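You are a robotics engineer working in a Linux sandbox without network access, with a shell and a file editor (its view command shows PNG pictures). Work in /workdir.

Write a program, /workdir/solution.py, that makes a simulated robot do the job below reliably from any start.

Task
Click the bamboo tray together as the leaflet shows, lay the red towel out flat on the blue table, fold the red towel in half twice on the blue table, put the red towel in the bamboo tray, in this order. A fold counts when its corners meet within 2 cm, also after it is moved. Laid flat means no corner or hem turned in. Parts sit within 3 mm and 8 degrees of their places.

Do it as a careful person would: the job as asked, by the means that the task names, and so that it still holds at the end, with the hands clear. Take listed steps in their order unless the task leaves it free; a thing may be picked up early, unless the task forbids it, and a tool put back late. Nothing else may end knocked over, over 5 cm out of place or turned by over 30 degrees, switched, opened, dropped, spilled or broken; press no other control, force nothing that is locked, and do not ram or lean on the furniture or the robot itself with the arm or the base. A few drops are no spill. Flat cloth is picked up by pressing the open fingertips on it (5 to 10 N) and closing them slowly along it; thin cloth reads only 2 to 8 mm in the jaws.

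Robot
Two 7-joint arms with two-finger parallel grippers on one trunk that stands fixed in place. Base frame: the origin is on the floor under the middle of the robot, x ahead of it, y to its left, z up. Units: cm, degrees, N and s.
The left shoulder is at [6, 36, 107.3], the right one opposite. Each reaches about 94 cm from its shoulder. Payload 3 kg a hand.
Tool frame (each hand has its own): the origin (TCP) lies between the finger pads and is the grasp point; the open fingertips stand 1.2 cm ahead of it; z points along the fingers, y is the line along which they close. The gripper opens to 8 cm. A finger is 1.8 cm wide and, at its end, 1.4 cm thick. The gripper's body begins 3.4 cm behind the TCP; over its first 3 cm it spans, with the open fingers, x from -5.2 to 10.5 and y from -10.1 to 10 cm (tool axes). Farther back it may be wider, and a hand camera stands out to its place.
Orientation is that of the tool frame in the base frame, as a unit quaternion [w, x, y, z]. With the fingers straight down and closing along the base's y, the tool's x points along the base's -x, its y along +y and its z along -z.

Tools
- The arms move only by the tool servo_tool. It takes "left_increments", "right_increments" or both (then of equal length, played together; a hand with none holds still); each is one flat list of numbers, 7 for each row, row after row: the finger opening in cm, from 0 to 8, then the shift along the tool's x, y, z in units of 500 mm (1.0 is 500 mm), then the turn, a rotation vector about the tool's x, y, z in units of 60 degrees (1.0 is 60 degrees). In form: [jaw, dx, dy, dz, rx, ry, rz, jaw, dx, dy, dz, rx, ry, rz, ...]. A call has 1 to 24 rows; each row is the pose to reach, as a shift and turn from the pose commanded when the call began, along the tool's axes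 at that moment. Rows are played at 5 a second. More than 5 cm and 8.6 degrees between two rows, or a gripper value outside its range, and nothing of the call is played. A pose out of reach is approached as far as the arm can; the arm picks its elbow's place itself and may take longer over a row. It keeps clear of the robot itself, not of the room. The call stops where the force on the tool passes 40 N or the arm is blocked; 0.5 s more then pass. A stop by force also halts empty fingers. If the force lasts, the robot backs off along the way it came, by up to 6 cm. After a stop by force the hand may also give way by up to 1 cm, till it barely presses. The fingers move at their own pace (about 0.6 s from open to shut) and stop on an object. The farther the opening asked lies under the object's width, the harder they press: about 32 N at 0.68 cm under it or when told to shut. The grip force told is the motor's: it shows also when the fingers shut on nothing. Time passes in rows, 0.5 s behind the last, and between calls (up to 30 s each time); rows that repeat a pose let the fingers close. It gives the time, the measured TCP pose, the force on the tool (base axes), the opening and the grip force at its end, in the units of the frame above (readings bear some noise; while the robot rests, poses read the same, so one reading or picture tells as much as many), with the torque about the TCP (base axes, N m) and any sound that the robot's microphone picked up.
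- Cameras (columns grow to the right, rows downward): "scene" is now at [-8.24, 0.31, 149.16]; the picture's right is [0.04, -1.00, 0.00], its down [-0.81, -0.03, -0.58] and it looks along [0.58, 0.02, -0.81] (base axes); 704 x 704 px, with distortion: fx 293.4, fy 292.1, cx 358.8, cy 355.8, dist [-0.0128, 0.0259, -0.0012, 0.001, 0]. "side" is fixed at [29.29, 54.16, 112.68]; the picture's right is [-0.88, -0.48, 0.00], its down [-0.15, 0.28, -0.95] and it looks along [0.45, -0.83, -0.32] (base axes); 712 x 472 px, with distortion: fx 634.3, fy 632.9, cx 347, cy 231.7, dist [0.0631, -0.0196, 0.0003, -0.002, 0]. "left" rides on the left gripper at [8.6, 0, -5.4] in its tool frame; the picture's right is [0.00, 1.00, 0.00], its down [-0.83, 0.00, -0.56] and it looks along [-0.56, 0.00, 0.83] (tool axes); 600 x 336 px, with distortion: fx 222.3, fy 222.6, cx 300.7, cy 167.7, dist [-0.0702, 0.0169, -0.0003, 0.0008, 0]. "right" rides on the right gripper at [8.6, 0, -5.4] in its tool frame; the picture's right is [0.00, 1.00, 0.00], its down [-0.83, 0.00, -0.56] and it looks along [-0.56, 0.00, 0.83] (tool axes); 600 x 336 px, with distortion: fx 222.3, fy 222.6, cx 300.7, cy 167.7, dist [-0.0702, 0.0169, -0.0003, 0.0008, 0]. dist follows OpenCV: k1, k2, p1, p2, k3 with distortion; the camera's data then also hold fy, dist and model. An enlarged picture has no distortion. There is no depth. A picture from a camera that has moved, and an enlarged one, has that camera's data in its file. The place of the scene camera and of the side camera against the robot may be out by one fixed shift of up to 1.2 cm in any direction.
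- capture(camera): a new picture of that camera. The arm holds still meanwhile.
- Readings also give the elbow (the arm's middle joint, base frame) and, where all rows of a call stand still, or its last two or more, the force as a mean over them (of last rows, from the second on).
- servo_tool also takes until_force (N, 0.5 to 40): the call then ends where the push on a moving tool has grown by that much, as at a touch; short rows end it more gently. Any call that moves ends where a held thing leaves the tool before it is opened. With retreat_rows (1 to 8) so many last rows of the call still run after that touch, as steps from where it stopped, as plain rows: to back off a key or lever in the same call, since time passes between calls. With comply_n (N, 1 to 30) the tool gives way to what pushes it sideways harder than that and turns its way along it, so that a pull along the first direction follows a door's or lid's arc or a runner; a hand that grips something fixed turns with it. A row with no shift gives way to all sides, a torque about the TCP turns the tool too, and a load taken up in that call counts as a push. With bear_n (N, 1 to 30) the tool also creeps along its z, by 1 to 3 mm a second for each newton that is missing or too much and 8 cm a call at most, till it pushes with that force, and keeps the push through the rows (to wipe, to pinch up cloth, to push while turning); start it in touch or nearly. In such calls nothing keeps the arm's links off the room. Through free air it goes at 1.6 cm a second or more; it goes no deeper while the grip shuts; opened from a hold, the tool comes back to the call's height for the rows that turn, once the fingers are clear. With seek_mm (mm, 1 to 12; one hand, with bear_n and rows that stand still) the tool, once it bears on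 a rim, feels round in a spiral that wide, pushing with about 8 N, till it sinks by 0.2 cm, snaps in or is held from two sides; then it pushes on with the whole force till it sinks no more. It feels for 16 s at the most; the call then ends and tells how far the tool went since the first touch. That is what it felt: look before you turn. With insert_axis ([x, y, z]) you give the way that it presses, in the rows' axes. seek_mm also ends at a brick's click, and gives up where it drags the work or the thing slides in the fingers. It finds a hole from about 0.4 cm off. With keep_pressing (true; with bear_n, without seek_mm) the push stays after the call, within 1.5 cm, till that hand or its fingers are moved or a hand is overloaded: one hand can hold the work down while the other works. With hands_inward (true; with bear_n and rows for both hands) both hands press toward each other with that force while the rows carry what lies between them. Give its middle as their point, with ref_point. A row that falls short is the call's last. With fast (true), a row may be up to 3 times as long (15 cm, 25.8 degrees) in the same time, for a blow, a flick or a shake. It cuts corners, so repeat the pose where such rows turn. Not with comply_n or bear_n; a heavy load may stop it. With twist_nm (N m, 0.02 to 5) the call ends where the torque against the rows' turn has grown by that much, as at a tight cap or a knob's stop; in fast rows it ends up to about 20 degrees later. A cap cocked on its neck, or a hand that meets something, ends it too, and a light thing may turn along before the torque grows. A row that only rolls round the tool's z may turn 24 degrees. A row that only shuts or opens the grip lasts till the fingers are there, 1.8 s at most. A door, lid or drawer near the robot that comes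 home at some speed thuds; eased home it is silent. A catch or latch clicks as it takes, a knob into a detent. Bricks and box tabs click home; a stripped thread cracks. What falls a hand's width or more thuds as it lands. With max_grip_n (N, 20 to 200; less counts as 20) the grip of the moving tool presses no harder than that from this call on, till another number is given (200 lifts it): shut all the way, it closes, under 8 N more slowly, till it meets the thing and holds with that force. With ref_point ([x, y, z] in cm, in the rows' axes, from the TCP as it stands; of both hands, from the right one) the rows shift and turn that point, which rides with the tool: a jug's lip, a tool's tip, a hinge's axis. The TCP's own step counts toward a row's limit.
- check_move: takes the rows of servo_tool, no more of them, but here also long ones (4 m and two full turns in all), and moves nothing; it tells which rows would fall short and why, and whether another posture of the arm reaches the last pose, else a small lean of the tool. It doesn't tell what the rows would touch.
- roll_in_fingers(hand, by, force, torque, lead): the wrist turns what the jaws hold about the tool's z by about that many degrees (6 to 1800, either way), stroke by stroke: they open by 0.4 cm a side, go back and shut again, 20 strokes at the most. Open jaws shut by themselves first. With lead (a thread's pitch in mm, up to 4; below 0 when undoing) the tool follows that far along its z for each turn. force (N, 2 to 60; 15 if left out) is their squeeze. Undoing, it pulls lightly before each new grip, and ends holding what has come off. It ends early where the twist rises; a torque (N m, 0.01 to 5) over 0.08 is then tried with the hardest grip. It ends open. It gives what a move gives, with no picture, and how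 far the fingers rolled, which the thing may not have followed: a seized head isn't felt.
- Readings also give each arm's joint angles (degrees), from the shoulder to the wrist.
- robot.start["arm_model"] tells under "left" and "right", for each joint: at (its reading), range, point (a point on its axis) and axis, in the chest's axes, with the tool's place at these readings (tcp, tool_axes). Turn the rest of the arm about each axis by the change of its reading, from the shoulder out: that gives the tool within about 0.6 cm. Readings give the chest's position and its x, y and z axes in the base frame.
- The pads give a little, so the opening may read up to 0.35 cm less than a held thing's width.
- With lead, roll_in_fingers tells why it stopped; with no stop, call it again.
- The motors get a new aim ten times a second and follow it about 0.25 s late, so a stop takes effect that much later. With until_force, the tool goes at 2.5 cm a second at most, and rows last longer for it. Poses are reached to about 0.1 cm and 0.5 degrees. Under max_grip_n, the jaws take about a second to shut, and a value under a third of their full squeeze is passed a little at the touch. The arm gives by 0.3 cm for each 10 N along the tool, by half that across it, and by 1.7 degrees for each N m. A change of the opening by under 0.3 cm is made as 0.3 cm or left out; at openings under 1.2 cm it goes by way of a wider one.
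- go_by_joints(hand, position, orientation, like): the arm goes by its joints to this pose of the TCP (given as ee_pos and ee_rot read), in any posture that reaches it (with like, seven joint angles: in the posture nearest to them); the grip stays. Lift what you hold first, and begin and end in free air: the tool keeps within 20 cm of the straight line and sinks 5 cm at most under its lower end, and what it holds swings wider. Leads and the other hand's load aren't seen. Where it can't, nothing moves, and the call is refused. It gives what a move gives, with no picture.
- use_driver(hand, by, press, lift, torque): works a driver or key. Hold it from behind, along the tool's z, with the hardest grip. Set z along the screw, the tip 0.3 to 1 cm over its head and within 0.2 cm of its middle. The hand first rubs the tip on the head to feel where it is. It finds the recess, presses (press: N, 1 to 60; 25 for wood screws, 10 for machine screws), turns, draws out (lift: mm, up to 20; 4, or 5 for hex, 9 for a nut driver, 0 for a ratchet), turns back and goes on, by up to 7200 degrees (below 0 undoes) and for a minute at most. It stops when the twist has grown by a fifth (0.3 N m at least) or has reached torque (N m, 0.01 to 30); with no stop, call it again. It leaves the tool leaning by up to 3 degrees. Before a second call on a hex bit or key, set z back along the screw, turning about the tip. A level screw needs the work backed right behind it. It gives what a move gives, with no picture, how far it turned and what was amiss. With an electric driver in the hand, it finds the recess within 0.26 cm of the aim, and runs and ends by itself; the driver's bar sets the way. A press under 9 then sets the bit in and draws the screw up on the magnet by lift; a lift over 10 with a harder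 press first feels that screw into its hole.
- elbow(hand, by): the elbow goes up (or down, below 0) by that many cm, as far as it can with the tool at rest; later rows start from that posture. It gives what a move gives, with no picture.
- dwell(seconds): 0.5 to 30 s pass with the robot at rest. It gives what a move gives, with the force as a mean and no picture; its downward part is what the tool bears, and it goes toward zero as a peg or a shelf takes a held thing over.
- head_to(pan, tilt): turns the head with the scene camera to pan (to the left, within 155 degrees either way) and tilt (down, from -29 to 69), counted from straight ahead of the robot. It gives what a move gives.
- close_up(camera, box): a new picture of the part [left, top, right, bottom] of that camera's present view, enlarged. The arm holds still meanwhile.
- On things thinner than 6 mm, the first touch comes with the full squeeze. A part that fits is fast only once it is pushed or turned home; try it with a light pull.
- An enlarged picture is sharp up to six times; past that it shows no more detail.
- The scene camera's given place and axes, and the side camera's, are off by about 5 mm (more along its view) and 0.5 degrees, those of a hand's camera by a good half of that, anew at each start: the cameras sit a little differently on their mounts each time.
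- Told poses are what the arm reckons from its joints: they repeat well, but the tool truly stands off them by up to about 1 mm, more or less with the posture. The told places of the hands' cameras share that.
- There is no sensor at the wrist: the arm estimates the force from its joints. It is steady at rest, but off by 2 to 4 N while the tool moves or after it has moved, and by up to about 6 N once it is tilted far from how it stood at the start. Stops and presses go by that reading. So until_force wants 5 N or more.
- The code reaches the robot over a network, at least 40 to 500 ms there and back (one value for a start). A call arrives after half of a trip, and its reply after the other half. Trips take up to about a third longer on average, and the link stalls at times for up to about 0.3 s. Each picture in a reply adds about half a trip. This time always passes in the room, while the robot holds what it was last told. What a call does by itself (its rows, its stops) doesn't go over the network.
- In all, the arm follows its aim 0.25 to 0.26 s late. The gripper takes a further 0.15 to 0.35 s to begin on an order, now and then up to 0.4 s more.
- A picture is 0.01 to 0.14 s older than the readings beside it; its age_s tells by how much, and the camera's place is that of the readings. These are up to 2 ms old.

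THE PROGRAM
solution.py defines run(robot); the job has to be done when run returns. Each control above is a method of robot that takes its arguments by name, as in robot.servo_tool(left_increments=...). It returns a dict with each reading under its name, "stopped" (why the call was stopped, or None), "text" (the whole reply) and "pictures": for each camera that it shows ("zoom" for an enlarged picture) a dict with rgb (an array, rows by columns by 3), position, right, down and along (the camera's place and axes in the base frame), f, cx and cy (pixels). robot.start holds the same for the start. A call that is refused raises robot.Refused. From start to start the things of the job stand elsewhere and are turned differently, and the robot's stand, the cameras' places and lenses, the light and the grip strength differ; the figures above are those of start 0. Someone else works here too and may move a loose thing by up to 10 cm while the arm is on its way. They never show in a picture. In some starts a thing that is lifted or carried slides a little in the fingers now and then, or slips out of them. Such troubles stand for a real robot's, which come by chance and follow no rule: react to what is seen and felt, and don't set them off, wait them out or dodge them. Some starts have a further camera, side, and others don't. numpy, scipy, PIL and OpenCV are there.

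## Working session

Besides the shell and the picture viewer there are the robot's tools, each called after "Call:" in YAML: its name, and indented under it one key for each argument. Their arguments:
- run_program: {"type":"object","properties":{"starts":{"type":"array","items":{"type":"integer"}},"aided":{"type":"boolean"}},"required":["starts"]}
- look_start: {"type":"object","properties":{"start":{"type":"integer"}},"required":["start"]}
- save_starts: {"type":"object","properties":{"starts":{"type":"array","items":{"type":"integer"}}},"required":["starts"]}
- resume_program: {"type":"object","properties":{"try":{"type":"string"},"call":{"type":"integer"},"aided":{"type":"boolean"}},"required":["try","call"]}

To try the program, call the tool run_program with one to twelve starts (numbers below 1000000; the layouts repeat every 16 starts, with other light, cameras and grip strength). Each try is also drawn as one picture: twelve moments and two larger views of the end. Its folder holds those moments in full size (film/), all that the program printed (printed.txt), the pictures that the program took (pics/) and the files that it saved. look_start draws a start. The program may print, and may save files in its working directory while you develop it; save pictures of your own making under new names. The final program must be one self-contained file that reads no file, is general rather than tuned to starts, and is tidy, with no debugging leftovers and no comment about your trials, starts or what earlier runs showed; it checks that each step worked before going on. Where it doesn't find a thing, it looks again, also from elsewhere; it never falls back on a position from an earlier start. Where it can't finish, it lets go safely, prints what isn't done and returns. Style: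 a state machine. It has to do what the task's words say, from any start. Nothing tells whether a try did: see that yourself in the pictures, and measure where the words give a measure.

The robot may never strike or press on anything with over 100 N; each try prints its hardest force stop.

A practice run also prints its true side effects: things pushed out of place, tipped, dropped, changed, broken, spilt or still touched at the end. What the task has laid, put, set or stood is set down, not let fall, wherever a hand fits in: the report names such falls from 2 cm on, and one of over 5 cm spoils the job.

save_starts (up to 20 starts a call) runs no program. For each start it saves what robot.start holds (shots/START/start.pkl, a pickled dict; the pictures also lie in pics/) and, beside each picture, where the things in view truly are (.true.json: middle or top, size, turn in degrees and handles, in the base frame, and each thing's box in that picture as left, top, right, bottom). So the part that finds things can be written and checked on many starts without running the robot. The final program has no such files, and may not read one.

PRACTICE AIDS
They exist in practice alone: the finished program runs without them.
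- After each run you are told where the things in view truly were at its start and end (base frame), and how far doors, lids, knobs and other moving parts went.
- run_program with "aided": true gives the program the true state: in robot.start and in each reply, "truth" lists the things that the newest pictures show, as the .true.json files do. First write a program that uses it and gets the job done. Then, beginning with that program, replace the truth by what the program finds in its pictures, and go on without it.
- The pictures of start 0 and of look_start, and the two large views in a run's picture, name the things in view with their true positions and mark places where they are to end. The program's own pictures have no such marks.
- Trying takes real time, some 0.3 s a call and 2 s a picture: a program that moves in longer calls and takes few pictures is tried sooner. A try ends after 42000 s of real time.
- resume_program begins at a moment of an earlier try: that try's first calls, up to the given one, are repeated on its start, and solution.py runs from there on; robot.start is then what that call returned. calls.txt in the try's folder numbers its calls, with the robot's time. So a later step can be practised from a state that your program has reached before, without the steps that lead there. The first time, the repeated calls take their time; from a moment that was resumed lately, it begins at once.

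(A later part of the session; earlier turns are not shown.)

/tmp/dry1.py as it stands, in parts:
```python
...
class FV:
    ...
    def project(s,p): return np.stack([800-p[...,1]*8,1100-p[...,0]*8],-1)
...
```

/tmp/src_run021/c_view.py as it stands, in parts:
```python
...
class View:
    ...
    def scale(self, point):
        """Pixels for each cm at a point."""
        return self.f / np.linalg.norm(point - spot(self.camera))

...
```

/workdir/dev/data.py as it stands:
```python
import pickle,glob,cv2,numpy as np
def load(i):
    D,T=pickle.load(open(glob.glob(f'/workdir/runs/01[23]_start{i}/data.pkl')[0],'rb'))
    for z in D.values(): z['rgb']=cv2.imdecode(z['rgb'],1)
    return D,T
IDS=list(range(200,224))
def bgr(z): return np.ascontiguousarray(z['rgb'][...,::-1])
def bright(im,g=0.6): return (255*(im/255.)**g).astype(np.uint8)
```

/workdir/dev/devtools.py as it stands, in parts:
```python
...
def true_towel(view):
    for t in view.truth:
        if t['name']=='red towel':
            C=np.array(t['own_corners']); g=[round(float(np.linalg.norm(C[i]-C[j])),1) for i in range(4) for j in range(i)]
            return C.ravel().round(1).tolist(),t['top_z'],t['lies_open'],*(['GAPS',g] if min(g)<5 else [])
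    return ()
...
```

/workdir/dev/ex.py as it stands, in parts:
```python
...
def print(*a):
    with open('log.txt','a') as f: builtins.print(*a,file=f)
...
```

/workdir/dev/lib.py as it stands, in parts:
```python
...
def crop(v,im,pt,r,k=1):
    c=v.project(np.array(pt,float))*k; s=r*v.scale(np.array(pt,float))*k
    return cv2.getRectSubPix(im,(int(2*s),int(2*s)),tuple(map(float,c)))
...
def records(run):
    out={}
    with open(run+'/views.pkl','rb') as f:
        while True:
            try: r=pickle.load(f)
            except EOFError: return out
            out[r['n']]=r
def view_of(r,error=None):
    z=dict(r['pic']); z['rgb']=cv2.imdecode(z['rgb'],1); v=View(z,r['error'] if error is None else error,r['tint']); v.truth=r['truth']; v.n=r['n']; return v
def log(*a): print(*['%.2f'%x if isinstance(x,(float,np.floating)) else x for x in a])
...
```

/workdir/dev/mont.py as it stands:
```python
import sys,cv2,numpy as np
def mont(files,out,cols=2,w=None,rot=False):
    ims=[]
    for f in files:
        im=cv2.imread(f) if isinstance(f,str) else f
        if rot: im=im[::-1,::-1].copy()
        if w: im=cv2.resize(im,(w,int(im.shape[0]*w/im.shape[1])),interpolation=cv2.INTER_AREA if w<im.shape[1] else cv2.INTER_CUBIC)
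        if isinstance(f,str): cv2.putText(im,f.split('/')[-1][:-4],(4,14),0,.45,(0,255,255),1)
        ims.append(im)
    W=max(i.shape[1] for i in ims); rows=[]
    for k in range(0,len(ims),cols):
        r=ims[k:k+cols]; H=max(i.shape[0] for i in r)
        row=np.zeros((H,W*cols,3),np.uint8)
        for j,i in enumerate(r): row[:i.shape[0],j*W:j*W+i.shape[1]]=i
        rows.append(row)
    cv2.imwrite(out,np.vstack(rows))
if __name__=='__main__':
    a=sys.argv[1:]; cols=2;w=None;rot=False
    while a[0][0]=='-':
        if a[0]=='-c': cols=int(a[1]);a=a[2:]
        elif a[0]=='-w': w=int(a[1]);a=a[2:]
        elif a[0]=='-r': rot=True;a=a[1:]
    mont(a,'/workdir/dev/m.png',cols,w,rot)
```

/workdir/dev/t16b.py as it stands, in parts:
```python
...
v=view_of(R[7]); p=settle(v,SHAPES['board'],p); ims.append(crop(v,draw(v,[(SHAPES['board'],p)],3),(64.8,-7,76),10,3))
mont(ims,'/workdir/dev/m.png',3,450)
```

```bash
cd /workdir/dev && python3 - <<'E'
from lib import *
ims=[]
for s in (4,6,13,15):
    R=records('/workdir/runs/022_start%d'%s)
    ns=[int(l.split()[2]) for l in open('/workdir/runs/022_start%d/log.txt'%s) if l.split()[1:2]==['towel']]
    last=None;k=0
    for n in ns[1:]:
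        v=view_of(R[n]); tt=str(true_towel(v)[:1])
        if tt==last or k>=7: continue
        last=tt;k+=1
        im=bright(v.rgb[...,::-1],.7).copy(); im=crop(v,im,[58,12,74],42); im=cv2.resize(im,(300,300))[40:260].copy(); cv2.putText(im,f'{s}:{n} t={R[n]["t"]:.0f}',(4,16),0,.5,(0,255,255),1); ims.append(im)
    ims+= [np.zeros_like(ims[0])]*(7-k)
mont(ims,'/workdir/dev/m.png',7,285)
E
```

```text
(no output)
```

View /workdir/dev/m.png

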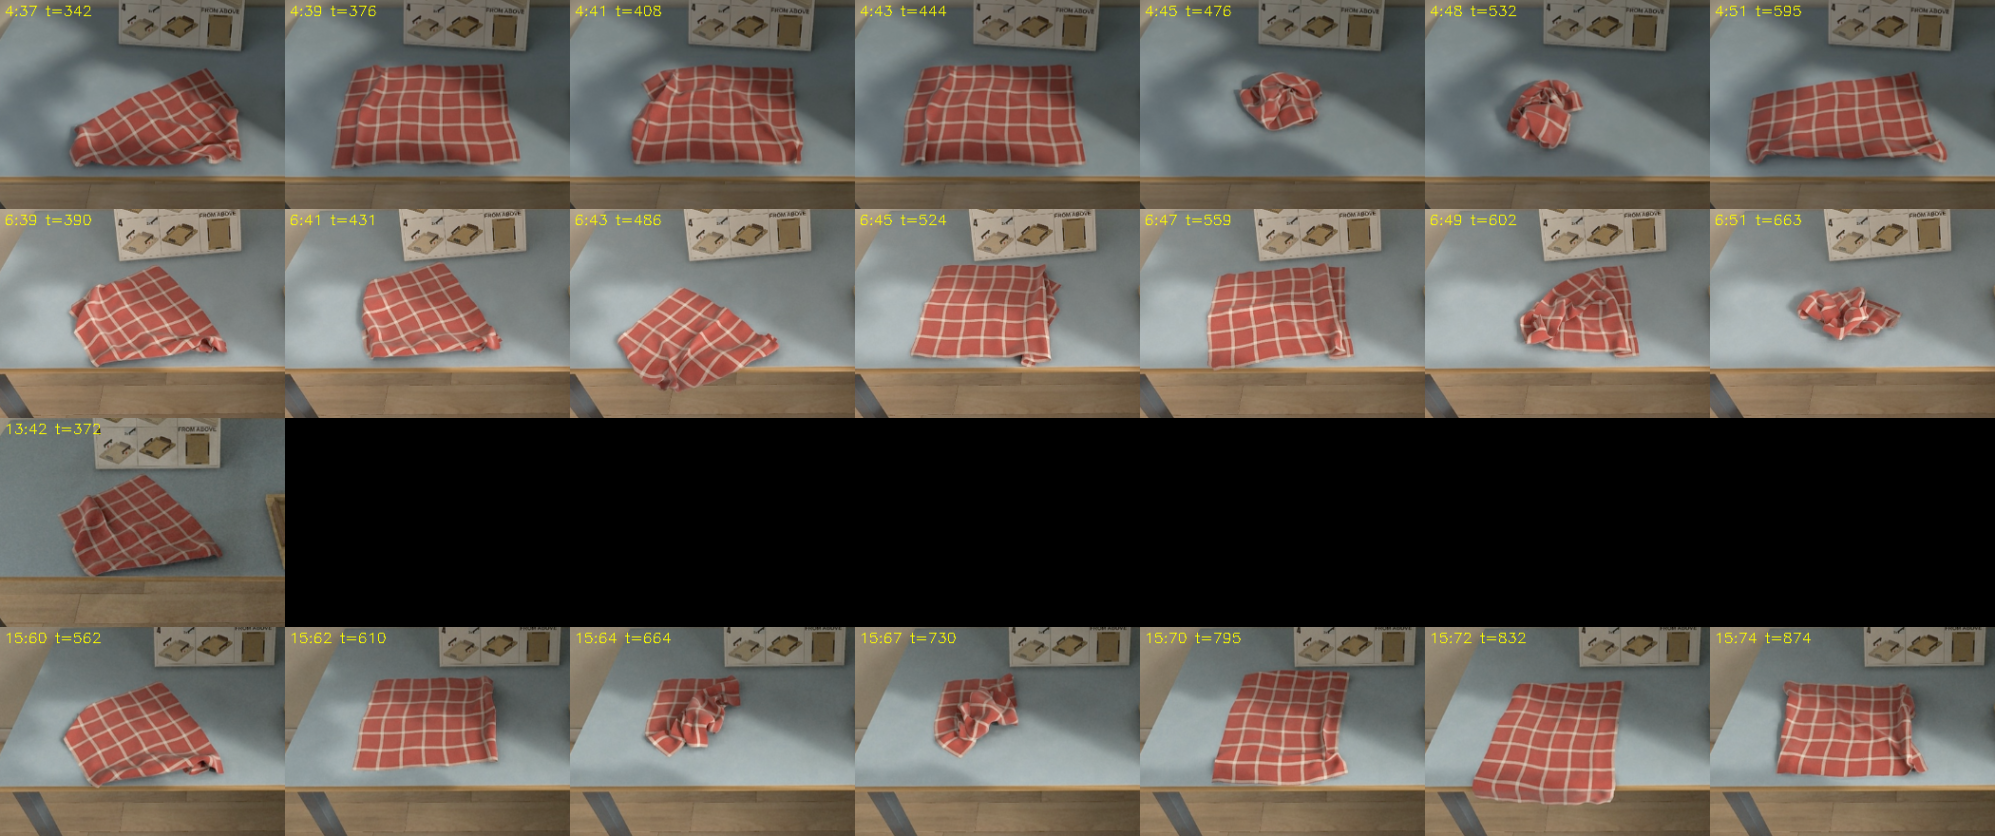

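```bash
cd /workdir && for s in 0 1 8 9; do echo "######## $s"; sed -n '/CLOTH begins/,$p' runs/022_start$s/log.txt | grep -v -E "elbow|! joints|option|tray|== clear|== recover|posture|front edge" | sed -E 's/seen \[[^]]*\] //; s/array//g' | cut -c1-200 | awk -v s=$s 'NR<=(s==1?28:s==9?44:52)'; done; grep -h END runs/019*/log.txt runs/020*/log.txt runs/022*/log.txt
```

```text
######## 0
 478.9 CLOTH begins
 482.1   towel 55 0.99 [47.35 35.2  49.91 33.27] [4.94 0.94 1.75 1.38] 1.05
 482.1    true [48.0, 2.1, 74.1, 83.0, -1.4, 74.1, 87.2, 48.3, 74.1, 54.2, 51.5, 73.9] 75.70 1.00
 482.1 == drag 4
 493.4   tugged [(([51.35, 42.55, 74.2 ]), ([1.7, 1. , 9.6])), (([50.5 , -0.13, 74.15]), ([-0.4,  2.6, 10.5]))]
 497.1   towel 56 1.01 [49.01 35.5  49.25 34.  ] [3.5  0.5  1.25 3.19] 0.92
 497.1    true [48.4, -3.3, 74.1, 83.9, -3.0, 74.1, 83.7, 46.6, 74.1, 49.3, 46.4, 74.1] 75.00 1.00
 497.1   slack [ 0.12  0.4   0.14 -0.36 -0.61  0.38] 0
 497.1 == fold 4
 497.1   crease Hold([66.49 21.94 74.95] way 1 span 31.3 (180, 180) lean [-19.    -0.21]) bow 0.25
 508.3   pinch [('left', ([82.58, 21.99, 74.47]), 0.24), ('right', ([51.35, 21.85, 74.4 ]), 0.24)]
 533.2   towel 57 0.51 [24.5  36.25 24.31 34.75] [3.75 2.5  5.62 3.19] 1.12
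 533.2    true [46.8, 21.8, 74.1, 82.3, 22.4, 74.1, 83.1, 22.3, 74.2, 47.8, 22.3, 74.2] 75.80 0.52 GAPS [35.5, 36.3, 0.8, 1.1, 34.5, 35.3]
 533.2 == draw_to_edge 4
 543.6   tugged [(([47.95, 20.36, 74.29]), ([ 2.3, -1.1,  9.2])), (([47.99,  0.89, 74.19]), ([ 3.4,  0.7, 10.1]))]
 547.6   towel 58 0.50 [24.27 35.51 24.31 32.76] [8.88 0.69 6.56 3.19] 0.85
 547.6    true [42.9, 21.9, 73.0, 78.2, 22.1, 74.1, 78.9, 21.9, 74.2, 43.7, 22.4, 74.0] 75.70 0.53 GAPS [35.3, 36.0, 0.7, 1.4, 34.5, 35.2]
 547.6 == fold_again 4
 566.7   clamped [(0.34, ([0.1, 0.1, 5.4])), (0.31, ([2.9, 0.5, 6.5]))] [45.3  20.54 74.81]
 566.7    peek 59 [([45.3 , 20.54, 74.81]), ([45.37,  0.73, 74.82])] [43.2, 21.0, 76.9, 77.3, 22.3, 74.1, 78.2, 22.1, 74.2, 43.8, 21.7, 76.4] 77.00 0.52 GAPS [34.2, 35.1, 0.9, 1.0, 33.6, 34.5]
 577.8   out 60 2.04 [73.91 20.7  88.  ] tail [48.14 23.08 74.  ] [46.94 -1.75 74.  ] [73.3, 21.2, 91.0, 49.2, 22.9, 74.3, 48.7, 22.7, 74.1, 73.6, 21.8, 90.1] 91.00 0.39 GAPS [29.4, 29.9, 0.6, 1.1, 29
 582.9    peek 61 [([51.62, 20.94, 75.89]), ([50.76,  1.23, 75.8 ])] [49.8, 21.5, 78.2, 49.1, 22.8, 74.3, 48.7, 22.7, 74.1, 50.4, 22.2, 77.6] 78.30 0.26 GAPS [4.2, 4.4, 0.5, 1.1, 3.6, 3.9]
 594.4   towel 62 0.27 [23.86 19.01 24.8  18.31] [3.88 0.56 2.19 2.88] 1.18
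 594.4    true [48.1, 22.2, 74.4, 49.2, 22.9, 74.3, 48.7, 22.7, 74.1, 49.1, 22.7, 74.6] 78.20 0.27 GAPS [1.3, 0.8, 0.6, 1.1, 0.4, 0.6]
 594.4 == draw_to_edge 4
 604.5   tugged [(([47.96, 20.4 , 74.5 ]), ([ 2.4,  0.7, 10.6])), (([48.05,  0.43, 74.43]), ([3. , 0.2, 9.2]))]
 609.0   towel 63 0.25 [24.38 18.79 24.75 16.1 ] [3.38 4.06 0.62 1.31] 2.03
 609.0    true [42.7, 21.7, 74.4, 43.8, 22.5, 74.3, 43.4, 22.3, 73.5, 43.7, 22.3, 74.5] 77.90 0.27 GAPS [1.4, 1.3, 0.9, 1.2, 0.3, 1.0]
 609.0 == stow 4
 632.8   towel 67 0.25 [24.38 18.78 25.   16.1 ] [3.12 3.75 0.19 1.31] 2.03
 632.8    true [42.7, 21.7, 74.4, 43.8, 22.5, 74.3, 43.4, 22.3, 73.5, 43.7, 22.3, 74.5] 77.90 0.27 GAPS [1.4, 1.3, 0.9, 1.2, 0.3, 1.0]
 632.8 == stow 4
 650.0   clamped [(0.51, ([ 1.7,  1.8, 14.4])), (0.51, ([ 3.5, -0.8, 10.3]))] [45.46 20.95 75.02]
 650.0    peek 69 [([45.46, 20.95, 75.02]), ([45.45,  0.61, 75.05])] [43.2, 21.1, 77.3, 44.1, 21.9, 76.2, 43.9, 21.7, 76.3, 43.8, 21.7, 76.8] 78.00 0.25 GAPS [1.6, 1.4, 0.3, 1.0, 0.7, 0.5]
 661.3    peek 70 [([ 53.96, -11.96,  77.31]), ([ 54.54, -32.5 ,  77.35])] [53.2, -11.8, 80.5, 53.4, -11.0, 79.2, 53.3, -11.2, 79.3, 53.5, -11.2, 79.6] 80.50 0.21 GAPS [1.5, 1.3, 0.2, 1.1, 0.5, 0.4]
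 665.5 == check_stowed 4
 670.7   towel 71 0.27 [23.78 20.1  23.51 18.08] [2.56 1.19 6.12 3.75] 2.69
 670.7    true [49.3, -11.6, 75.0, 49.8, -11.0, 74.9, 49.1, -11.2, 74.7, 50.6, -11.0, 75.2] 78.10 0.27 GAPS [0.8, 0.5, 0.8, 1.4, 0.9, 1.6]
 670.7   within 1.00
 670.7 FINAL 72 [ 59.52 -22.02  74.  ] [49.3, -11.6, 75.0, 49.8, -11.0, 74.9, 49.1, -11.2, 74.7, 50.6, -11.0, 75.2] 78.10 0.27 GAPS [0.8, 0.5, 0.8, 1.4, 0.9, 1.6]
 670.7 END real 2525.46 cpu 50.66
######## 1
 249.4 CLOTH begins
 252.7   towel 34 1.03 [49.53 35.26 49.04 35.35] [2.38 1.12 1.44 4.12] 0.90
 252.7    true [31.8, -3.6, 74.1, 66.8, -9.3, 74.1, 75.3, 39.5, 74.1, 40.2, 45.7, 74.1] 74.20 1.00
 252.7   slack [-0.46 -0.37 -0.32 -0.53 -0.94 -0.64] 0
 252.7 == fold 4
 252.7   crease Hold([54.01 17.92 74.95] way -10 span 31.4 (180, 180) lean [-18.7    3.36]) bow 0.48
 271.6   pinch [('left', ([70.01, 15.03, 74.49]), 0.32), ('right', ([38.95, 20.74, 74.49]), 0.24)]
 290.3   towel 35 0.52 [24.26 36.5  24.56 35.25] [2.25 1.12 5.   3.75] 0.65
 290.3    true [31.8, 11.3, 74.1, 67.4, 11.6, 74.1, 68.0, 11.4, 74.2, 32.5, 11.7, 74.2] 75.80 0.52 GAPS [35.6, 36.2, 0.6, 0.8, 34.9, 35.5]
 290.3 == draw_to_edge 4
 299.9   tugged [(([33.21,  9.37, 74.3 ]), ([ 3.7, -1.1, 10.3])), (([ 33.25, -10.49,  74.25]), ([ 3.1, -1.3, 10. ]))]
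 305.3   towel 36 0.50 [24.52 34.57 24.75 33.56] [4.19 0.56 3.75 3.12] 0.77
 305.3    true [28.4, 11.3, 73.4, 63.8, 9.9, 74.1, 64.4, 9.7, 74.2, 28.9, 11.6, 74.1] 75.80 0.52 GAPS [35.4, 36.0, 0.6, 0.9, 34.9, 35.6]
 305.3 == fold_again 4
 318.0      ! {} ["left hand out of reach, approached as far as the arm can: row 7 (row 7: the arm would meet the robot's body; s", "right hand out of reach, approached as far as the arm can: row 7 (r
 318.0 TROUBLE the hands do not get through with the towel
 322.6      ! {'fast': True} ['left hand out of reach, approached as far as the arm can: row 3 (row 3: joint 4 at its end (1 is at the should', 'right hand out of reach, approached as far as the arm c
 323.4      ! {} ["left hand out of reach, approached as far as the arm can: row 1 (row 1: the arm would meet the robot's body; s"] [('left', ([40.31, 93.49]))] [('left', [28.22, 11.9, 96.72], [87, -4
 328.5      ! {} ["right hand out of reach, approached as far as the arm can: row 1 (row 1: the arm would meet the robot's body; "] [('right', ([40.93, 97.07]))] [('right', [27.91, -11.46, 96.17], [87
 335.5   towel 38 0.50 [24.52 34.57 24.75 33.31] [4.25 0.19 3.81 4.12] 0.89
 335.5    true [28.4, 11.3, 73.4, 63.8, 9.9, 74.1, 64.4, 9.7, 74.2, 28.9, 11.6, 74.1] 75.80 0.52 GAPS [35.4, 36.0, 0.6, 0.9, 34.9, 35.6]
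 335.5 == fold_again 4
 351.3      ! {} ["left hand out of reach, approached as far as the arm can: row 7 (row 7: the arm would meet the robot's body; s", "right hand out of reach, approached as far as the arm can: row 7 (r
 351.3 TROUBLE the hands do not get through with the towel
 354.9      ! {'fast': True} ['left hand out of reach, approached as far as the arm can: row 3 (row 3: joint 4 at its end (1 is at the should', 'right hand out of reach, approached as far as the arm c
 356.0      ! {} ["left hand out of reach, approached as far as the arm can: row 1 (row 1: the arm would meet the robot's body; s"] [('left', ([40.52, 93.49]))] [('left', [28.09, 11.71, 96.68], [79, -
 361.3      ! {} ["right hand out of reach, approached as far as the arm can: row 1 (row 1: the arm would meet the robot's body; "] [('right', ([40.89, 96.62]))] [('right', [27.73, -11.54, 96.17], [91
 368.3   towel 40 0.50 [24.52 34.57 24.75 33.31] [4.31 0.12 3.81 4.06] 0.74
######## 8
 270.2 CLOTH begins
 274.7   towel 36 0.99 [49.66 30.26 48.97 35.17] [2.12 1.81 0.12 3.  ] 2.85
 274.7    true [49.3, -18.2, 74.1, 78.3, -10.6, 74.1, 71.3, 38.5, 74.1, 36.8, 30.1, 74.1] 76.40 0.99
 274.7   slack [-0.43  0.09  0.47  3.63 -0.98 -0.8 ] 0
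 274.7 == smooth 4
 284.5   tugged [(([70.  , 36.3 , 74.31]), ([ 0.4, -2.1,  9.9])), (([76.71, -9.03, 74.28]), ([-1.5,  3.6, 10.3]))]
 285.5      ! {} [] [('right', ([0.84, 0.44]))] [('left', [69.76, 36.57, 82.95], [14, 34, -14, 113, 12, 27, 0]), ('right', [76.48, -9.34, 82.68], [10, 51, 14, 81, -19, 42, 23])]
 288.7   towel 37 1.00 [49.6  30.68 49.22 35.42] [2.44 1.44 0.81 3.44] 2.63
 288.7    true [49.0, -18.1, 74.1, 78.8, -10.4, 74.1, 71.5, 38.6, 74.1, 36.9, 30.4, 74.1] 76.20 0.99
 288.7   slack [-0.54 -0.15  0.29  3.32 -0.86 -0.86] 1
 288.7 == smooth 4
 288.7 == spread 4
 288.7   hold Hold([44.68  6.4  74.7 ] way 103 span 43.2 (90, 90) lean [-0. -0.]) A
 298.8   still open [2.26, 2.29]
 301.4   pinch [('left', ([40.35, 25.17, 74.27]), 0.26), ('right', ([ 49.3 , -12.29,  74.2 ]), 0.26)]
 307.1   stretched 39.50 0.26 0.26 [ 2.  -0.8  1.5] [ 0.4  2.2 -1. ]
 315.9    peek 38 [([40.46, 29.71, 74.67]), ([40.59, -9.83, 74.77])] [38.9, -11.4, 74.1, 72.0, -12.9, 74.2, 69.1, 35.2, 74.1, 38.7, 31.5, 74.1] 76.70 0.91
 322.7   towel 39 0.96 [49.   33.3  48.51 32.52] [1.94 1.81 0.19 1.75] 1.71
 322.7    true [39.1, -14.7, 74.1, 72.0, -12.9, 74.2, 69.2, 35.2, 74.1, 38.7, 35.0, 74.1] 76.60 0.94
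 322.7   slack [0.4  1.64 0.39 1.8  0.58 2.1 ] 0
 322.7 == smooth 4
 331.6   tugged [(([55.7 , 34.89, 74.2 ]), ([ 2.2, -0.6,  9.2])), (([ 55.98, -11.09,  74.17]), ([ 0.1,  3.5, 10. ]))]
 336.0   towel 40 0.98 [48.75 34.25 49.51 33.02] [1.88 0.81 0.75 1.38] 0.70
 336.0    true [38.4, -13.8, 74.1, 72.2, -13.4, 74.2, 69.2, 35.6, 74.1, 38.2, 35.5, 74.1] 76.00 0.96
 336.0   slack [ 0.39 -0.35 -0.61  1.14  0.64  2.11] 1
 336.0 == smooth 4
 347.6   tugged [(([71.71, 33.73, 74.58]), ([-1.1,  2.4,  4.8])), (([40.81, 32.93, 74.51]), ([ 7.7,  0.8, 15.3]))]
 349.4      ! {} [] [('right', ([1.16, 0.78]))] [('left', [71.23, 33.74, 83.37], [7, 33, -4, 118, 4, 8, 1]), ('right', [39.98, 32.85, 82.54], [43, 61, 37, 73, -63, 59, 96])]
 354.3   towel 41 0.99 [48.5  34.25 49.01 33.51] [4.56 0.31 0.12 1.88] 0.75
 354.3    true [38.3, -13.8, 74.1, 72.4, -13.3, 74.2, 69.5, 35.7, 74.1, 37.9, 35.7, 74.1] 75.90 0.98
 354.3   slack [ 0.15  0.14 -0.12  0.89  0.14  1.37] 2
 354.3 == smooth 4
 365.2   tugged [(([71.18, 33.21, 74.58]), ([-4.7,  3.5,  7.9])), (([40.26, 32.82, 74.48]), ([ 7. ,  0.2, 15.2]))]
 366.3      ! {} [] [('right', ([1.07, 0.28]))] [('left', [70.78, 33.2, 83.5], [8, 32, -5, 120, 5, 7, 1]), ('right', [39.44, 32.57, 82.63], [43, 60, 36, 75, -62, 57, 97])]
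 370.4   towel 42 0.99 [48.52 35.25 49.26 32.75] [3.   0.62 1.81 1.69] 0.48
 370.4    true [37.4, -13.3, 74.1, 72.4, -13.2, 74.2, 69.3, 35.8, 74.1, 38.3, 36.0, 74.1] 76.00 0.98
 370.4   slack [ 0.61  0.4  -0.12  0.13 -0.35  1.64] 3
 370.4 == smooth 4
 380.6   tugged [(([71.09, 33.55, 74.59]), ([-6.5,  1.6,  6.8])), (([40.5 , 33.37, 74.49]), ([10.3,  0.9, 13.7]))]
 381.6      ! {} [] [('right', ([1.17, 0.81]))] [('left', [70.78, 33.54, 83.44], [9, 32, -6, 120, 9, 8, -4]), ('right', [39.55, 33.25, 82.55], [45, 60, 33, 72, -60, 57, 97])]
 385.5   towel 43 0.99 [48.26 35.25 49.77 32.77] [3.69 0.62 1.69 0.75] 0.50
 385.5    true [37.4, -13.3, 74.1, 72.4, -13.0, 74.2, 69.1, 35.9, 74.1, 37.9, 36.0, 74.1] 75.90 0.98
 385.5   slack [ 0.63  0.4  -0.39  0.13 -0.36  1.36] 4
 385.5 == smooth 4
 395.6   tugged [(([70.7 , 34.04, 74.58]), ([-2.5,  1. ,  5.8])), (([39.95, 33.25, 74.49]), ([ 8.8, -0.4, 14.1]))]
 396.6      ! {} [] [('right', ([1.13, 0.77]))] [('left', [70.34, 34.08, 83.32], [9, 32, -6, 120, 9, 7, -3]), ('right', [39.07, 33.12, 82.57], [47, 58, 30, 74, -57, 55, 95])]
 400.4   towel 44 0.99 [48.26 35.25 49.52 32.77] [4.31 0.5  1.31 0.25] 0.41
 400.4    true [37.4, -13.3, 74.1, 72.4, -12.9, 74.2, 69.0, 36.1, 74.1, 37.9, 36.1, 74.1] 75.90 0.99
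 400.4   slack [ 0.63  0.4  -0.14  0.14 -0.36  1.61] 5
 400.4 == spread 4
 400.4   hold Hold([70.81 11.71 74.7 ] way 92 span 43.1 (90, 90) lean [-0. -0.]) B
 415.5   pinch [('left', ([70.35, 31.12, 74.3 ]), 0.29), ('right', ([71.49, -7.47, 74.19]), 0.43)]
######## 9
 511.3 CLOTH begins
 517.6   towel 54 0.24 [19.6  18.   14.31 21.6 ] [ 5.38  1.44 16.88  4.31] 0.62
 517.6    true [54.6, 35.2, 76.2, 56.1, 15.4, 74.1, 75.0, 17.8, 74.5, 75.1, 31.8, 74.1] 80.20 0.23
 517.6 == spread 4
 522.5   from above [56.36 35.25 54.86 15.75 74.61 16.   78.36 28.75] [ 2.44  0.75 15.38  0.06]
 525.9   hold Hold([56.8  25.41 74.82] way 86 span 13.2 (90, 90) lean [-7.98  0.61]) A
 537.8   pinch [('right', ([56.53, 18.98, 74.49]), 0.25)]
 550.6   pinch [('left', ([57.57, 31.9 , 74.46]), 0.22)]
 558.3   stretched 31.89 0.22 0.25 [ 0.2 -3.9  0.4] [-0.1  2.6 -1.9]
 568.2    peek 56 [([45.36, 29.44, 74.72]), ([45.26, -2.49, 74.7 ])] [61.3, 20.4, 74.1, 52.2, -4.9, 74.1, 80.4, 11.4, 74.1, 63.4, 31.8, 74.1] 76.90 0.58
 576.3   towel 57 0.60 [34.73 39.81 22.81 29.71] [9.19 2.69 1.94 8.19] 0.71
 576.3    true [60.3, 19.0, 74.1, 53.8, -6.9, 74.1, 80.8, 11.1, 74.1, 61.1, 31.2, 74.1] 76.70 0.61
 576.3 == spread 4
 576.3   hold Hold([45.92  7.32 74.7 ] way 100 span 28.3 (90, 90) lean [-0. -0.]) A
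 592.6   still open [0.76, 0.28]
 594.3   pinch [('left', ([44.04, 19.1 , 74.28]), 0.73), ('right', ([47.97, -4.34, 74.42]), 0.31)]
 601.7   stretched 27.29 0.31 0.28 [ 0.2 -3.1  0.2] [ 0.2  1.8 -0.7]
 611.6    peek 58 [([45.37, 27.09, 74.78]), ([45.33, -0.25, 74.67])] [60.2, 25.8, 74.1, 50.1, 0.5, 75.0, 79.5, 4.6, 74.1, 65.6, 33.2, 74.1] 77.20 0.60
 619.9   towel 59 0.62 [34.79 36.14 25.21 30.65] [ 2.44  6.31  3.56 10.94] 0.67
 619.9    true [60.2, 27.7, 74.1, 48.9, -2.3, 74.1, 78.4, 4.7, 74.1, 66.1, 33.5, 74.1] 77.00 0.63
 619.9 == spread 4
 619.9   hold Hold([59.49 30.06 75.02] way -6 span 24.2 (90, 270) lean [ -2.06 -20.9 ]) A
 634.4   pinch [('right', ([47.52, 31.65, 74.68]), 0.22)]
 645.6   pinch [('left', ([71.71, 29.18, 74.46]), 0.0)]
 652.0   pinch [('left', ([71.61, 29.2 , 74.45]), 0.17)]
 659.8   stretched 29.29 0.14 0.20 [ 1.7 -3.   0.1] [-0.5  1.3 -2. ]
 669.6    peek 60 [([45.41, 28.1 , 74.72]), ([45.44, -1.15, 74.81])] [55.1, 1.3, 74.1, 71.9, -6.1, 74.1, 61.2, 34.9, 74.1, 56.4, 17.8, 74.3] 77.80 0.61
 680.6   towel 61 0.61 [28.57 31.94 45.17 19.17] [ 8.38  0.5  20.75  3.75] 1.11
 680.6    true [55.0, 1.3, 74.1, 71.8, -6.1, 74.1, 60.2, 34.6, 74.1, 56.8, 17.7, 74.1] 77.70 0.61
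 680.6 == spread 4
 680.6   hold Hold([67.87 13.17 74.93] way 112 span 38.8 (90, 90) lean [-13.86  -5.73]) B
 697.4   pinch [('left', ([61.62, 29.02, 74.42]), 0.34), ('right', ([74.86, -2.56, 74.54]), 0.42)]
 704.2   stretched 36.16 0.25 0.22 [ 0.8 -3.1 -0.5] [-0.2  0.4 -0.2]
 716.1    peek 62 [([76.84, 31.51, 75.07]), ([76.87, -4.58, 75.1 ])] [47.6, -15.2, 74.1, 76.6, -1.3, 74.1, 77.9, 32.8, 74.1, 43.4, 34.2, 74.1] 76.70 0.92
 727.5   towel 63 0.97 [49.37 34.56 42.84 34.31] [1.19 0.69 6.75 5.12] 0.08
 727.5    true [47.2, -15.3, 74.1, 76.0, -1.7, 74.1, 77.9, 36.2, 74.1, 43.4, 34.1, 74.1] 76.00 0.96
 727.5 == spread 4
 727.5   hold Hold([46.8   9.71 74.7 ] way 94 span 43.0 (90, 90) lean [-0. -0.]) A
 743.5   pinch [('left', ([45.44, 28.88, 74.21]), 0.25), ('right', ([48.26, -9.37, 74.26]), 0.22)]
 750.0   stretched 39.63 0.25 0.22 [ 0.9 -3.8  0.1] [-0.3  2.4 -1.2]
 759.8    peek 64 [([45.37, 33.22, 74.66]), ([45.47, -6.38, 74.7 ])] [44.1, -7.9, 74.1, 77.7, -9.6, 74.1, 74.1, 39.2, 74.1, 45.1, 33.2, 74.1] 76.80 0.91
 767.9   towel 65 0.95 [45.03 34.25 48.4  32.44] [9.12 4.75 1.25 6.06] 0.66
 767.9    true [43.8, -9.9, 74.1, 77.7, -9.6, 74.1, 74.1, 39.2, 74.1, 42.3, 35.8, 74.1] 76.10 0.95
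 767.9 == spread 4
 106.3 END real 557.64 cpu 5.32
 146.9 END real 398.99 cpu 5.65
 393.9 END real 2576.08 cpu 7.64
 670.7 END real 2525.46 cpu 50.66
 609.5 END real 1644.21 cpu 43.67
 631.3 END real 3132.08 cpu 44.16
 456.3 END real 1831.73 cpu 51.54
 916.2 END real 4229.86 cpu 66.61
 377.2 END real 976.04 cpu 53.62
 662.4 END real 3462.27 cpu 49.49
 686.8 END real 3373.39 cpu 54.13
 767.9 END real 3909.64 cpu 47.89
 719.1 END real 3486.42 cpu 50.92
 700.6 END real 3110.57 cpu 45.45
 948.4 END real 4149.26 cpu 57.96
```

```bash
cd /workdir/dev && cat x3.py | head -40; python3 - <<'E'
from lib import *
R=records('/workdir/runs/022_start11'); ims=[]
for n,r,k in ((35,14,5),(34,14,6)):
    v=view_of(R[n]); im=cv2.resize(bright(v.rgb[...,::-1],.7),None,fx=k,fy=k,interpolation=cv2.INTER_CUBIC)
    C=np.array([t for t in R[34]['truth'] if t['name']=='red towel'][0]['own_corners'])
    for i,uv in enumerate(v.project(C)): cv2.circle(im,tuple(((uv+.5)*k).astype(int)),7,(0,255,0),2); cv2.putText(im,str(i),tuple(((uv+.5)*k+10).astype(int)),0,1,(0,255,0),2)
    ims.append(cv2.resize(crop(v,im,[65,20,76],r,k),(640,640))); print(v.rgb.shape,v.scale(np.array([65,20,76.])))
v=view_of(R[47]); k=3; im=cv2.resize(bright(v.rgb[...,::-1],.7),None,fx=k,fy=k,interpolation=cv2.INTER_CUBIC); ims.append(cv2.resize(crop(v,im,[60,12,74],27,k),(640,640)))
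mont(ims,'/workdir/dev/m.png',3,640)
E
```

```text
def run(robot):
    import time
    t=time.time(); i=start_id(robot); V.lay='A' if i in (0,1,2,4,6,9) else 'B'; log('start',i,V.lay)
    try: Job(robot).work()
    except Exception as e: log(traceback.format_exc()[-700:])
    log('END real',time.time()-t,'cpu',time.process_time())
(332, 600, 3) 7.335625998032642
(704, 704, 3) 4.8307786093205545
```

View /workdir/dev/m.png

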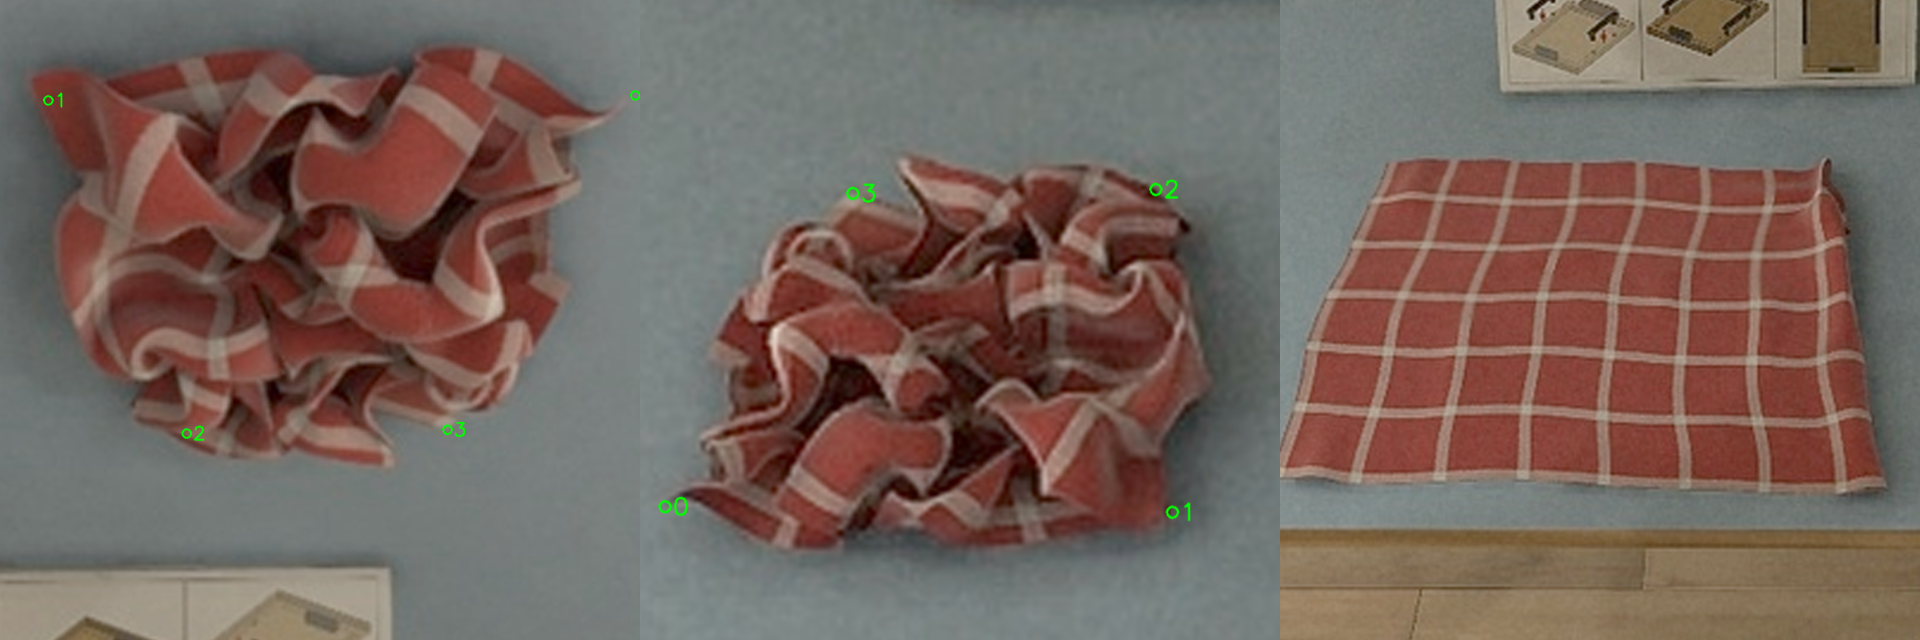

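```bash
cd /workdir && grep -A12 -E "== (fold_again)" runs/022_start1/log.txt | grep -E "posture|! " | head -4 | cut -c1-520; echo; for s in 3; do echo "######## $s"; sed -n '/== find_parts 3/,$p' runs/022_start$s/log.txt | grep -v -E "elbow|! joints|tray in view" | sed -E 's/array//g' | cut -c1-170 | head -60; done
```

```text
 310.5   posture left [ 48.  -9.  13. 167. -95.  37.  59.] [0.03 0.47]
 311.4      ! joints [] [] [('left', [27.69, 9.49, 87.18], [48, -9, 13, 167, -95, 36, 59]), ('right', [27.81, -10.84, 87.18], [-15, -43, 114, 173, 59, -6, -46])]
 311.4   posture right [-15. -43. 114. 173.  59.  -6. -46.] [0.09 0.13]
 315.9      ! joints [] [] [('left', [27.7, 9.49, 87.18], [48, -9, 13, 167, -95, 36, 59]), ('right', [27.71, -10.92, 87.11], [36, -11, 24, 169, -96, 34, 60])]

######## 3
 269.6 == find_parts 3
 273.2   seen 37 rail 1.06 [74.65 -1.19 74.  ] False err [22.58 48.65 -2.45] yaw 20.7 tilt 0/0.0
 273.2 == draw_tray_near 3
 273.2   effort 0.00
 273.2 == pick 3
 273.2   grasp 0.39 room 5.60 3.60 [74.65 -1.19 77.16] [ 1.52 -9.88  0.  ] -18.17
 281.0   close 38 0.43 [-0.05  0.25 -0.94] err [21.72 49.26 -2.45] yaw 19.8 tilt 0/0.0
 281.0   near 38 (np.float64(0.43), ([75.53,  2.07, 75.  ]), np.True_, 'err [ 27.67  -6.67 -47.75] yaw 24.9 tilt 0/94.0')
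 281.0 == find_parts 3
 284.9   seen 43 rail 1.03 [74.67 -1.15 74.  ] False err [22.28 48.84 -2.45] yaw 20.3 tilt 0/0.0
 284.9 == draw_tray_near 3
 284.9   effort 0.00
 284.9 == pick 3
 284.9   grasp 0.40 room 5.60 3.60 [74.67 -1.15 77.16] [ 1.45 -9.89  0.  ] -18.58
 292.9   close 44 0.44 [-1.12  0.18 -0.85] err [20.43 49.33 -2.45] yaw 19.5 tilt 0/0.0
 292.9   near 44
 292.9 == find_parts 3
 296.8   seen 49 rail 1.06 [74.65 -1.18 74.  ] False err [22.5  48.7  -2.45] yaw 20.6 tilt 0/0.0
 296.8 == draw_tray_near 3
 296.8   effort 0.00
 296.8 == pick 3
 296.8   grasp 0.39 room 5.60 3.60 [74.65 -1.18 77.16] [ 1.5  -9.89  0.  ] -18.28
 304.5   close 50 0.42 [-0.    0.17  0.09] err [22.57 48.83 -2.45] yaw 20.7 tilt 0/0.0
 304.5   near 50
 304.5 == find_parts 3
 308.4   seen 55 rail 1.04 [74.68 -1.16 74.  ] False err [22.34 48.8  -2.45] yaw 20.4 tilt 0/0.0
 308.4 == draw_tray_near 3
 308.4   effort 0.00
 308.4 == pick 3
 308.4   grasp 0.40 room 5.60 3.60 [74.68 -1.16 77.16] [ 1.46 -9.89  0.  ] -18.51
 316.1   close 56 0.42 [-0.9   0.18 -0.96] err [20.62 49.34 -2.45] yaw 19.4 tilt 0/0.0
 316.1   near 56 (np.float64(0.42), ([76.1 ,  2.15, 75.  ]), np.True_, 'err [ 28.27  -6.67 -47.69] yaw 24.9 tilt 0/94.0')
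 316.1 == find_parts 3
 320.0   seen 61 rail 1.05 [74.68 -1.15 74.  ] False err [22.3  48.83 -2.45] yaw 20.3 tilt 0/0.0
 320.0 == draw_tray_near 3
 320.0   effort 0.00
 320.0 == pick 3
 320.0   grasp 0.40 room 5.60 3.60 [74.68 -1.15 77.16] [ 1.45 -9.89  0.  ] -18.56
 327.5   close 62 0.41 [-0.67  0.13  0.24] err [21.84 48.86 -2.45] yaw 20.6 tilt 0/0.0
 327.5   near 62
 327.5 == find_parts 3
 331.4   seen 67 rail 1.04 [74.65 -1.18 74.  ] False err [22.57 48.66 -2.45] yaw 20.7 tilt 0/0.0
 331.4 == draw_tray_near 3
 331.4   effort 0.00
 331.4 == pick 3
 331.4   grasp 0.39 room 5.60 3.60 [74.65 -1.18 77.16] [ 1.51 -9.88  0.  ] -18.19
 339.2   close 68 0.43 [-0.99  0.14 -0.08] err [21.51 48.84 -2.45] yaw 20.6 tilt 0/0.0
 339.2   near 68 (np.float64(0.42), ([75.97,  2.14, 75.  ]), np.True_, 'err [ 27.94  -6.68 -47.83] yaw 24.7 tilt 0/94.0')
 339.2 == find_parts 3
 343.2   seen 73 rail 1.03 [74.68 -1.16 74.  ] False err [22.34 48.8  -2.45] yaw 20.4 tilt 0/0.0
 343.2 == draw_tray_near 3
 343.2   effort 0.00
 343.2 == pick 3
 343.2   grasp 0.40 room 5.60 3.60 [74.68 -1.16 77.16] [ 1.46 -9.89  0.  ] -18.51
 350.8   close 74 0.38 [-0.96 -0.11  2.88] err [23.8  47.56 -2.45] yaw 23.3 tilt 0/0.0
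 350.8   near 74
 350.8 == find_parts 3
 354.7   seen 79 rail 1.04 [74.64 -1.17 74.  ] False err [22.47 48.72 -2.45] yaw 20.6 tilt 0/0.0
 354.7 == draw_tray_near 3
 354.7   effort 0.00
```

```bash
cd /workdir && echo "#### 5"; grep -n -B6 -A14 "== draw_towel_aside" runs/022_start5/log.txt | sed -E 's/array//g' | cut -c1-200 | head -44; sed -n '/CLOTH begins/,$p' runs/022_start5/log.txt | grep -v -E "elbow|! joints|option|tray|== clear|== recover|posture|front edge" | sed -E 's/array//g' | cut -c1-250 | head -24; grep "107 N" runs/022_start5/log.txt | cut -c1-400
```

```text
#### 5
70- 187.5   pressed 12 [-0.04  0.03  0.19 -0.18 -0.05  0.08] [1.3 0.7 9.2]
71- 189.3      ! {'bear_n': 22} ['heard: snap'] [] 
72- 189.3   pressed 22 [-0.06  0.02  0.3  -0.16  0.06  0.08] [-3.9  1.1 19.9]
73- 193.6   seated 24 err [-0.08 -0.05  0.05] yaw -0.2 tilt 0/0.0 err [-0.04 -0.03 -0.07] yaw -0.2 tilt 0/0.0
74- 193.6 == find_parts 3
75- 196.3   tray in view 25 1.62 [ 0.12  0.09 -0.31] err [ 0.07  0.06 -0.07] yaw -0.5 tilt 0/0.0
76: 196.3 == draw_towel_aside 3
77- 196.3   towel 30 1.02 [48.95 34.56 49.74 34.55] [5.69 3.12 3.31 2.56] 1.33
78- 196.3    seen [34.62 41.75 49.12 -5.   82.12  5.25 67.37 52.75] true [47.7, -5.0, 75.8, 81.3, 4.8, 75.2, 67.5, 52.7, 74.1, 33.5, 42.6, 73.8] 76.40 1.00
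79- 211.1   still open [1.06]
80- 212.5   pinch [('left', ([57.95, 47.83, 74.23]), 1.06)]
81- 214.9      ! {} ['stopped in row 7 (left hand): the held thing left the tool; the commanded pose is now the measured one'] [] 
82- 214.9 TROUBLE what the hand held has slipped out of it
83- 214.9 == recover 3
84- 217.1 == find_parts 3
85- 217.1   tray in view 31 1.62 [ 0.11  0.09 -0.31] err [ 0.07  0.06 -0.07] yaw -0.5 tilt 0/0.0
86- 217.1   seen 32 rail 1.40 [50.35  0.37 75.  ] True err [-0.05  0.07 -0.04] yaw -0.2 tilt 94/94.0
87- 217.1 == draw_tray_near 3
88- 217.1   effort 0.00
89- 217.1 == pick 3
90- 217.1   grasp 0.05 room 4.75 3.60 [48.19 -1.7  75.35] [0. 0. 0.] 94.67
 298.5 CLOTH begins
 301.9   towel 40 1.01 [48.63 36.33 49.17 32.59] [7.5  0.31 2.62 4.19] 0.75
 301.9    seen [35.37 55.5  46.87  8.25 81.87 18.   66.62 64.75] true [46.9, 7.7, 74.1, 80.5, 17.4, 75.7, 66.3, 64.9, 74.1, 34.1, 56.0, 74.0] 75.70 1.00
 301.9 == drag 4
 315.3   tugged [(([70.23, -8.18, 74.46]), ([-2.2,  3.9, 12.8])), (([40.16, -7.93, 74.5 ]), ([ 6.5,  4.3, 18.3]))]
 316.5      ! {} [] [('left', ([0.84, 0.28])), ('right', ([0.83, 0.57]))] [('left', [69.74, -8.24, 82.75], [37, 51, -2, 82, -22, 31, 53]), ('right', [39.61, -8.23, 82.85], [100, 20, -53, 158, -4, -4, 53])]
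 326.9   towel 41 1.02 [49.28 35.76 49.25 34.01] [2.44 1.75 2.94 5.06] 0.68
 326.9    seen [ 39.62  39.25  37.87 -10.    73.62 -11.    73.62  38.25] true [37.9, -10.6, 74.1, 73.4, -11.1, 74.1, 73.4, 38.7, 74.1, 39.0, 39.3, 74.1] 74.90 1.00
 326.9   slack [-0.41 -0.11 -0.1  -0.39 -0.64  0.11] 0
 326.9 == fold 4
 326.9   crease Hold([56.77 14.11 74.95] way -2 span 31.3 (180, 180) lean [-18.99   0.54]) bow 0.59
 339.6   pinch [('left', ([72.77, 13.59, 74.44]), 0.24), ('right', ([41.5 , 14.63, 74.49]), 0.24)]
 361.8   towel 42 0.51 [24.25 36.75 24.63 34.5 ] [2.75 1.12 5.62 3.31] 0.88
 361.8    seen [38.12 15.25 38.37 -9.   75.12 -9.25 72.62 15.25] true [37.2, 15.0, 74.1, 72.8, 15.1, 74.1, 72.9, 14.9, 74.2, 37.7, 15.3, 74.2] 75.80 0.52 GAPS [35.6, 35.7, 0.2, 0.6, 35.1, 35.2]
 361.8 == draw_to_edge 4
 370.9   tugged [(([38.3 , 13.09, 74.28]), ([ 4.1,  0.5, 12. ])), (([38.22, -6.64, 74.25]), ([4. , 0.6, 8.5]))]
 374.6   towel 43 0.50 [25.   34.51 24.81 32.77] [3.94 0.44 3.94 3.31] 1.13
 374.6    seen [ 35.87  15.5   35.87  -9.5   70.37 -10.25  68.62  14.5 ] true [33.5, 15.0, 73.4, 68.9, 14.4, 74.1, 69.0, 14.2, 74.2, 33.9, 15.3, 74.1] 75.80 0.52 GAPS [35.4, 35.5, 0.2, 0.9, 35.0, 35.1]
 374.6 == fold_again 4
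 388.9   clamped [(0.3, ([2.4, 1.2, 8.5])), (0.29, ([5.9, 0.9, 9.4]))] [35.58 13.19 74.82]
 388.9    peek 44 [([35.58, 13.19, 74.82]), ([35.54, -6.9 , 74.85])] [33.7, 14.2, 76.5, 68.1, 14.4, 74.1, 68.2, 14.2, 74.2, 34.0, 14.6, 76.4] 76.50 0.51 GAPS [34.5, 34.6, 0.2, 0.5, 34.2, 34.3]
 399.6   out 45 2.15 [63.94 13.06 87.94] tail [38.6  15.16 74.  ] [37.37 -9.5  74.  ] [63.5, 14.1, 90.4, 39.0, 15.2, 74.3, 38.9, 14.9, 74.1, 63.6, 14.4, 90.1] 90.40 0.39 GAPS [29.3, 29.5, 0.4, 0.4, 29.2, 29.4]
 404.1    peek 46 [([42.27, 13.17, 75.96]), ([41.23, -7.  , 75.87])] [40.7, 14.3, 77.9, 38.7, 15.0, 74.3, 38.8, 14.8, 74.1, 41.0, 14.6, 77.8] 78.00 0.26 GAPS [4.2, 4.3, 0.3, 0.4, 4.2, 4.3]
 411.9   towel 47 0.28 [24.33 19.25 25.03 18.52] [0.88 1.12 0.38 2.25] 0.57
 651.7      ! {} ['stopped in row 7 (right hand): the force on the tool passed its limit at 107 N (the readings are from after th'] [('right', array([11.36,  1.49]))] [('right', [35.01, -15.34, 75.55], [8, 22, 14, 156, -58, 5, 100])]
```

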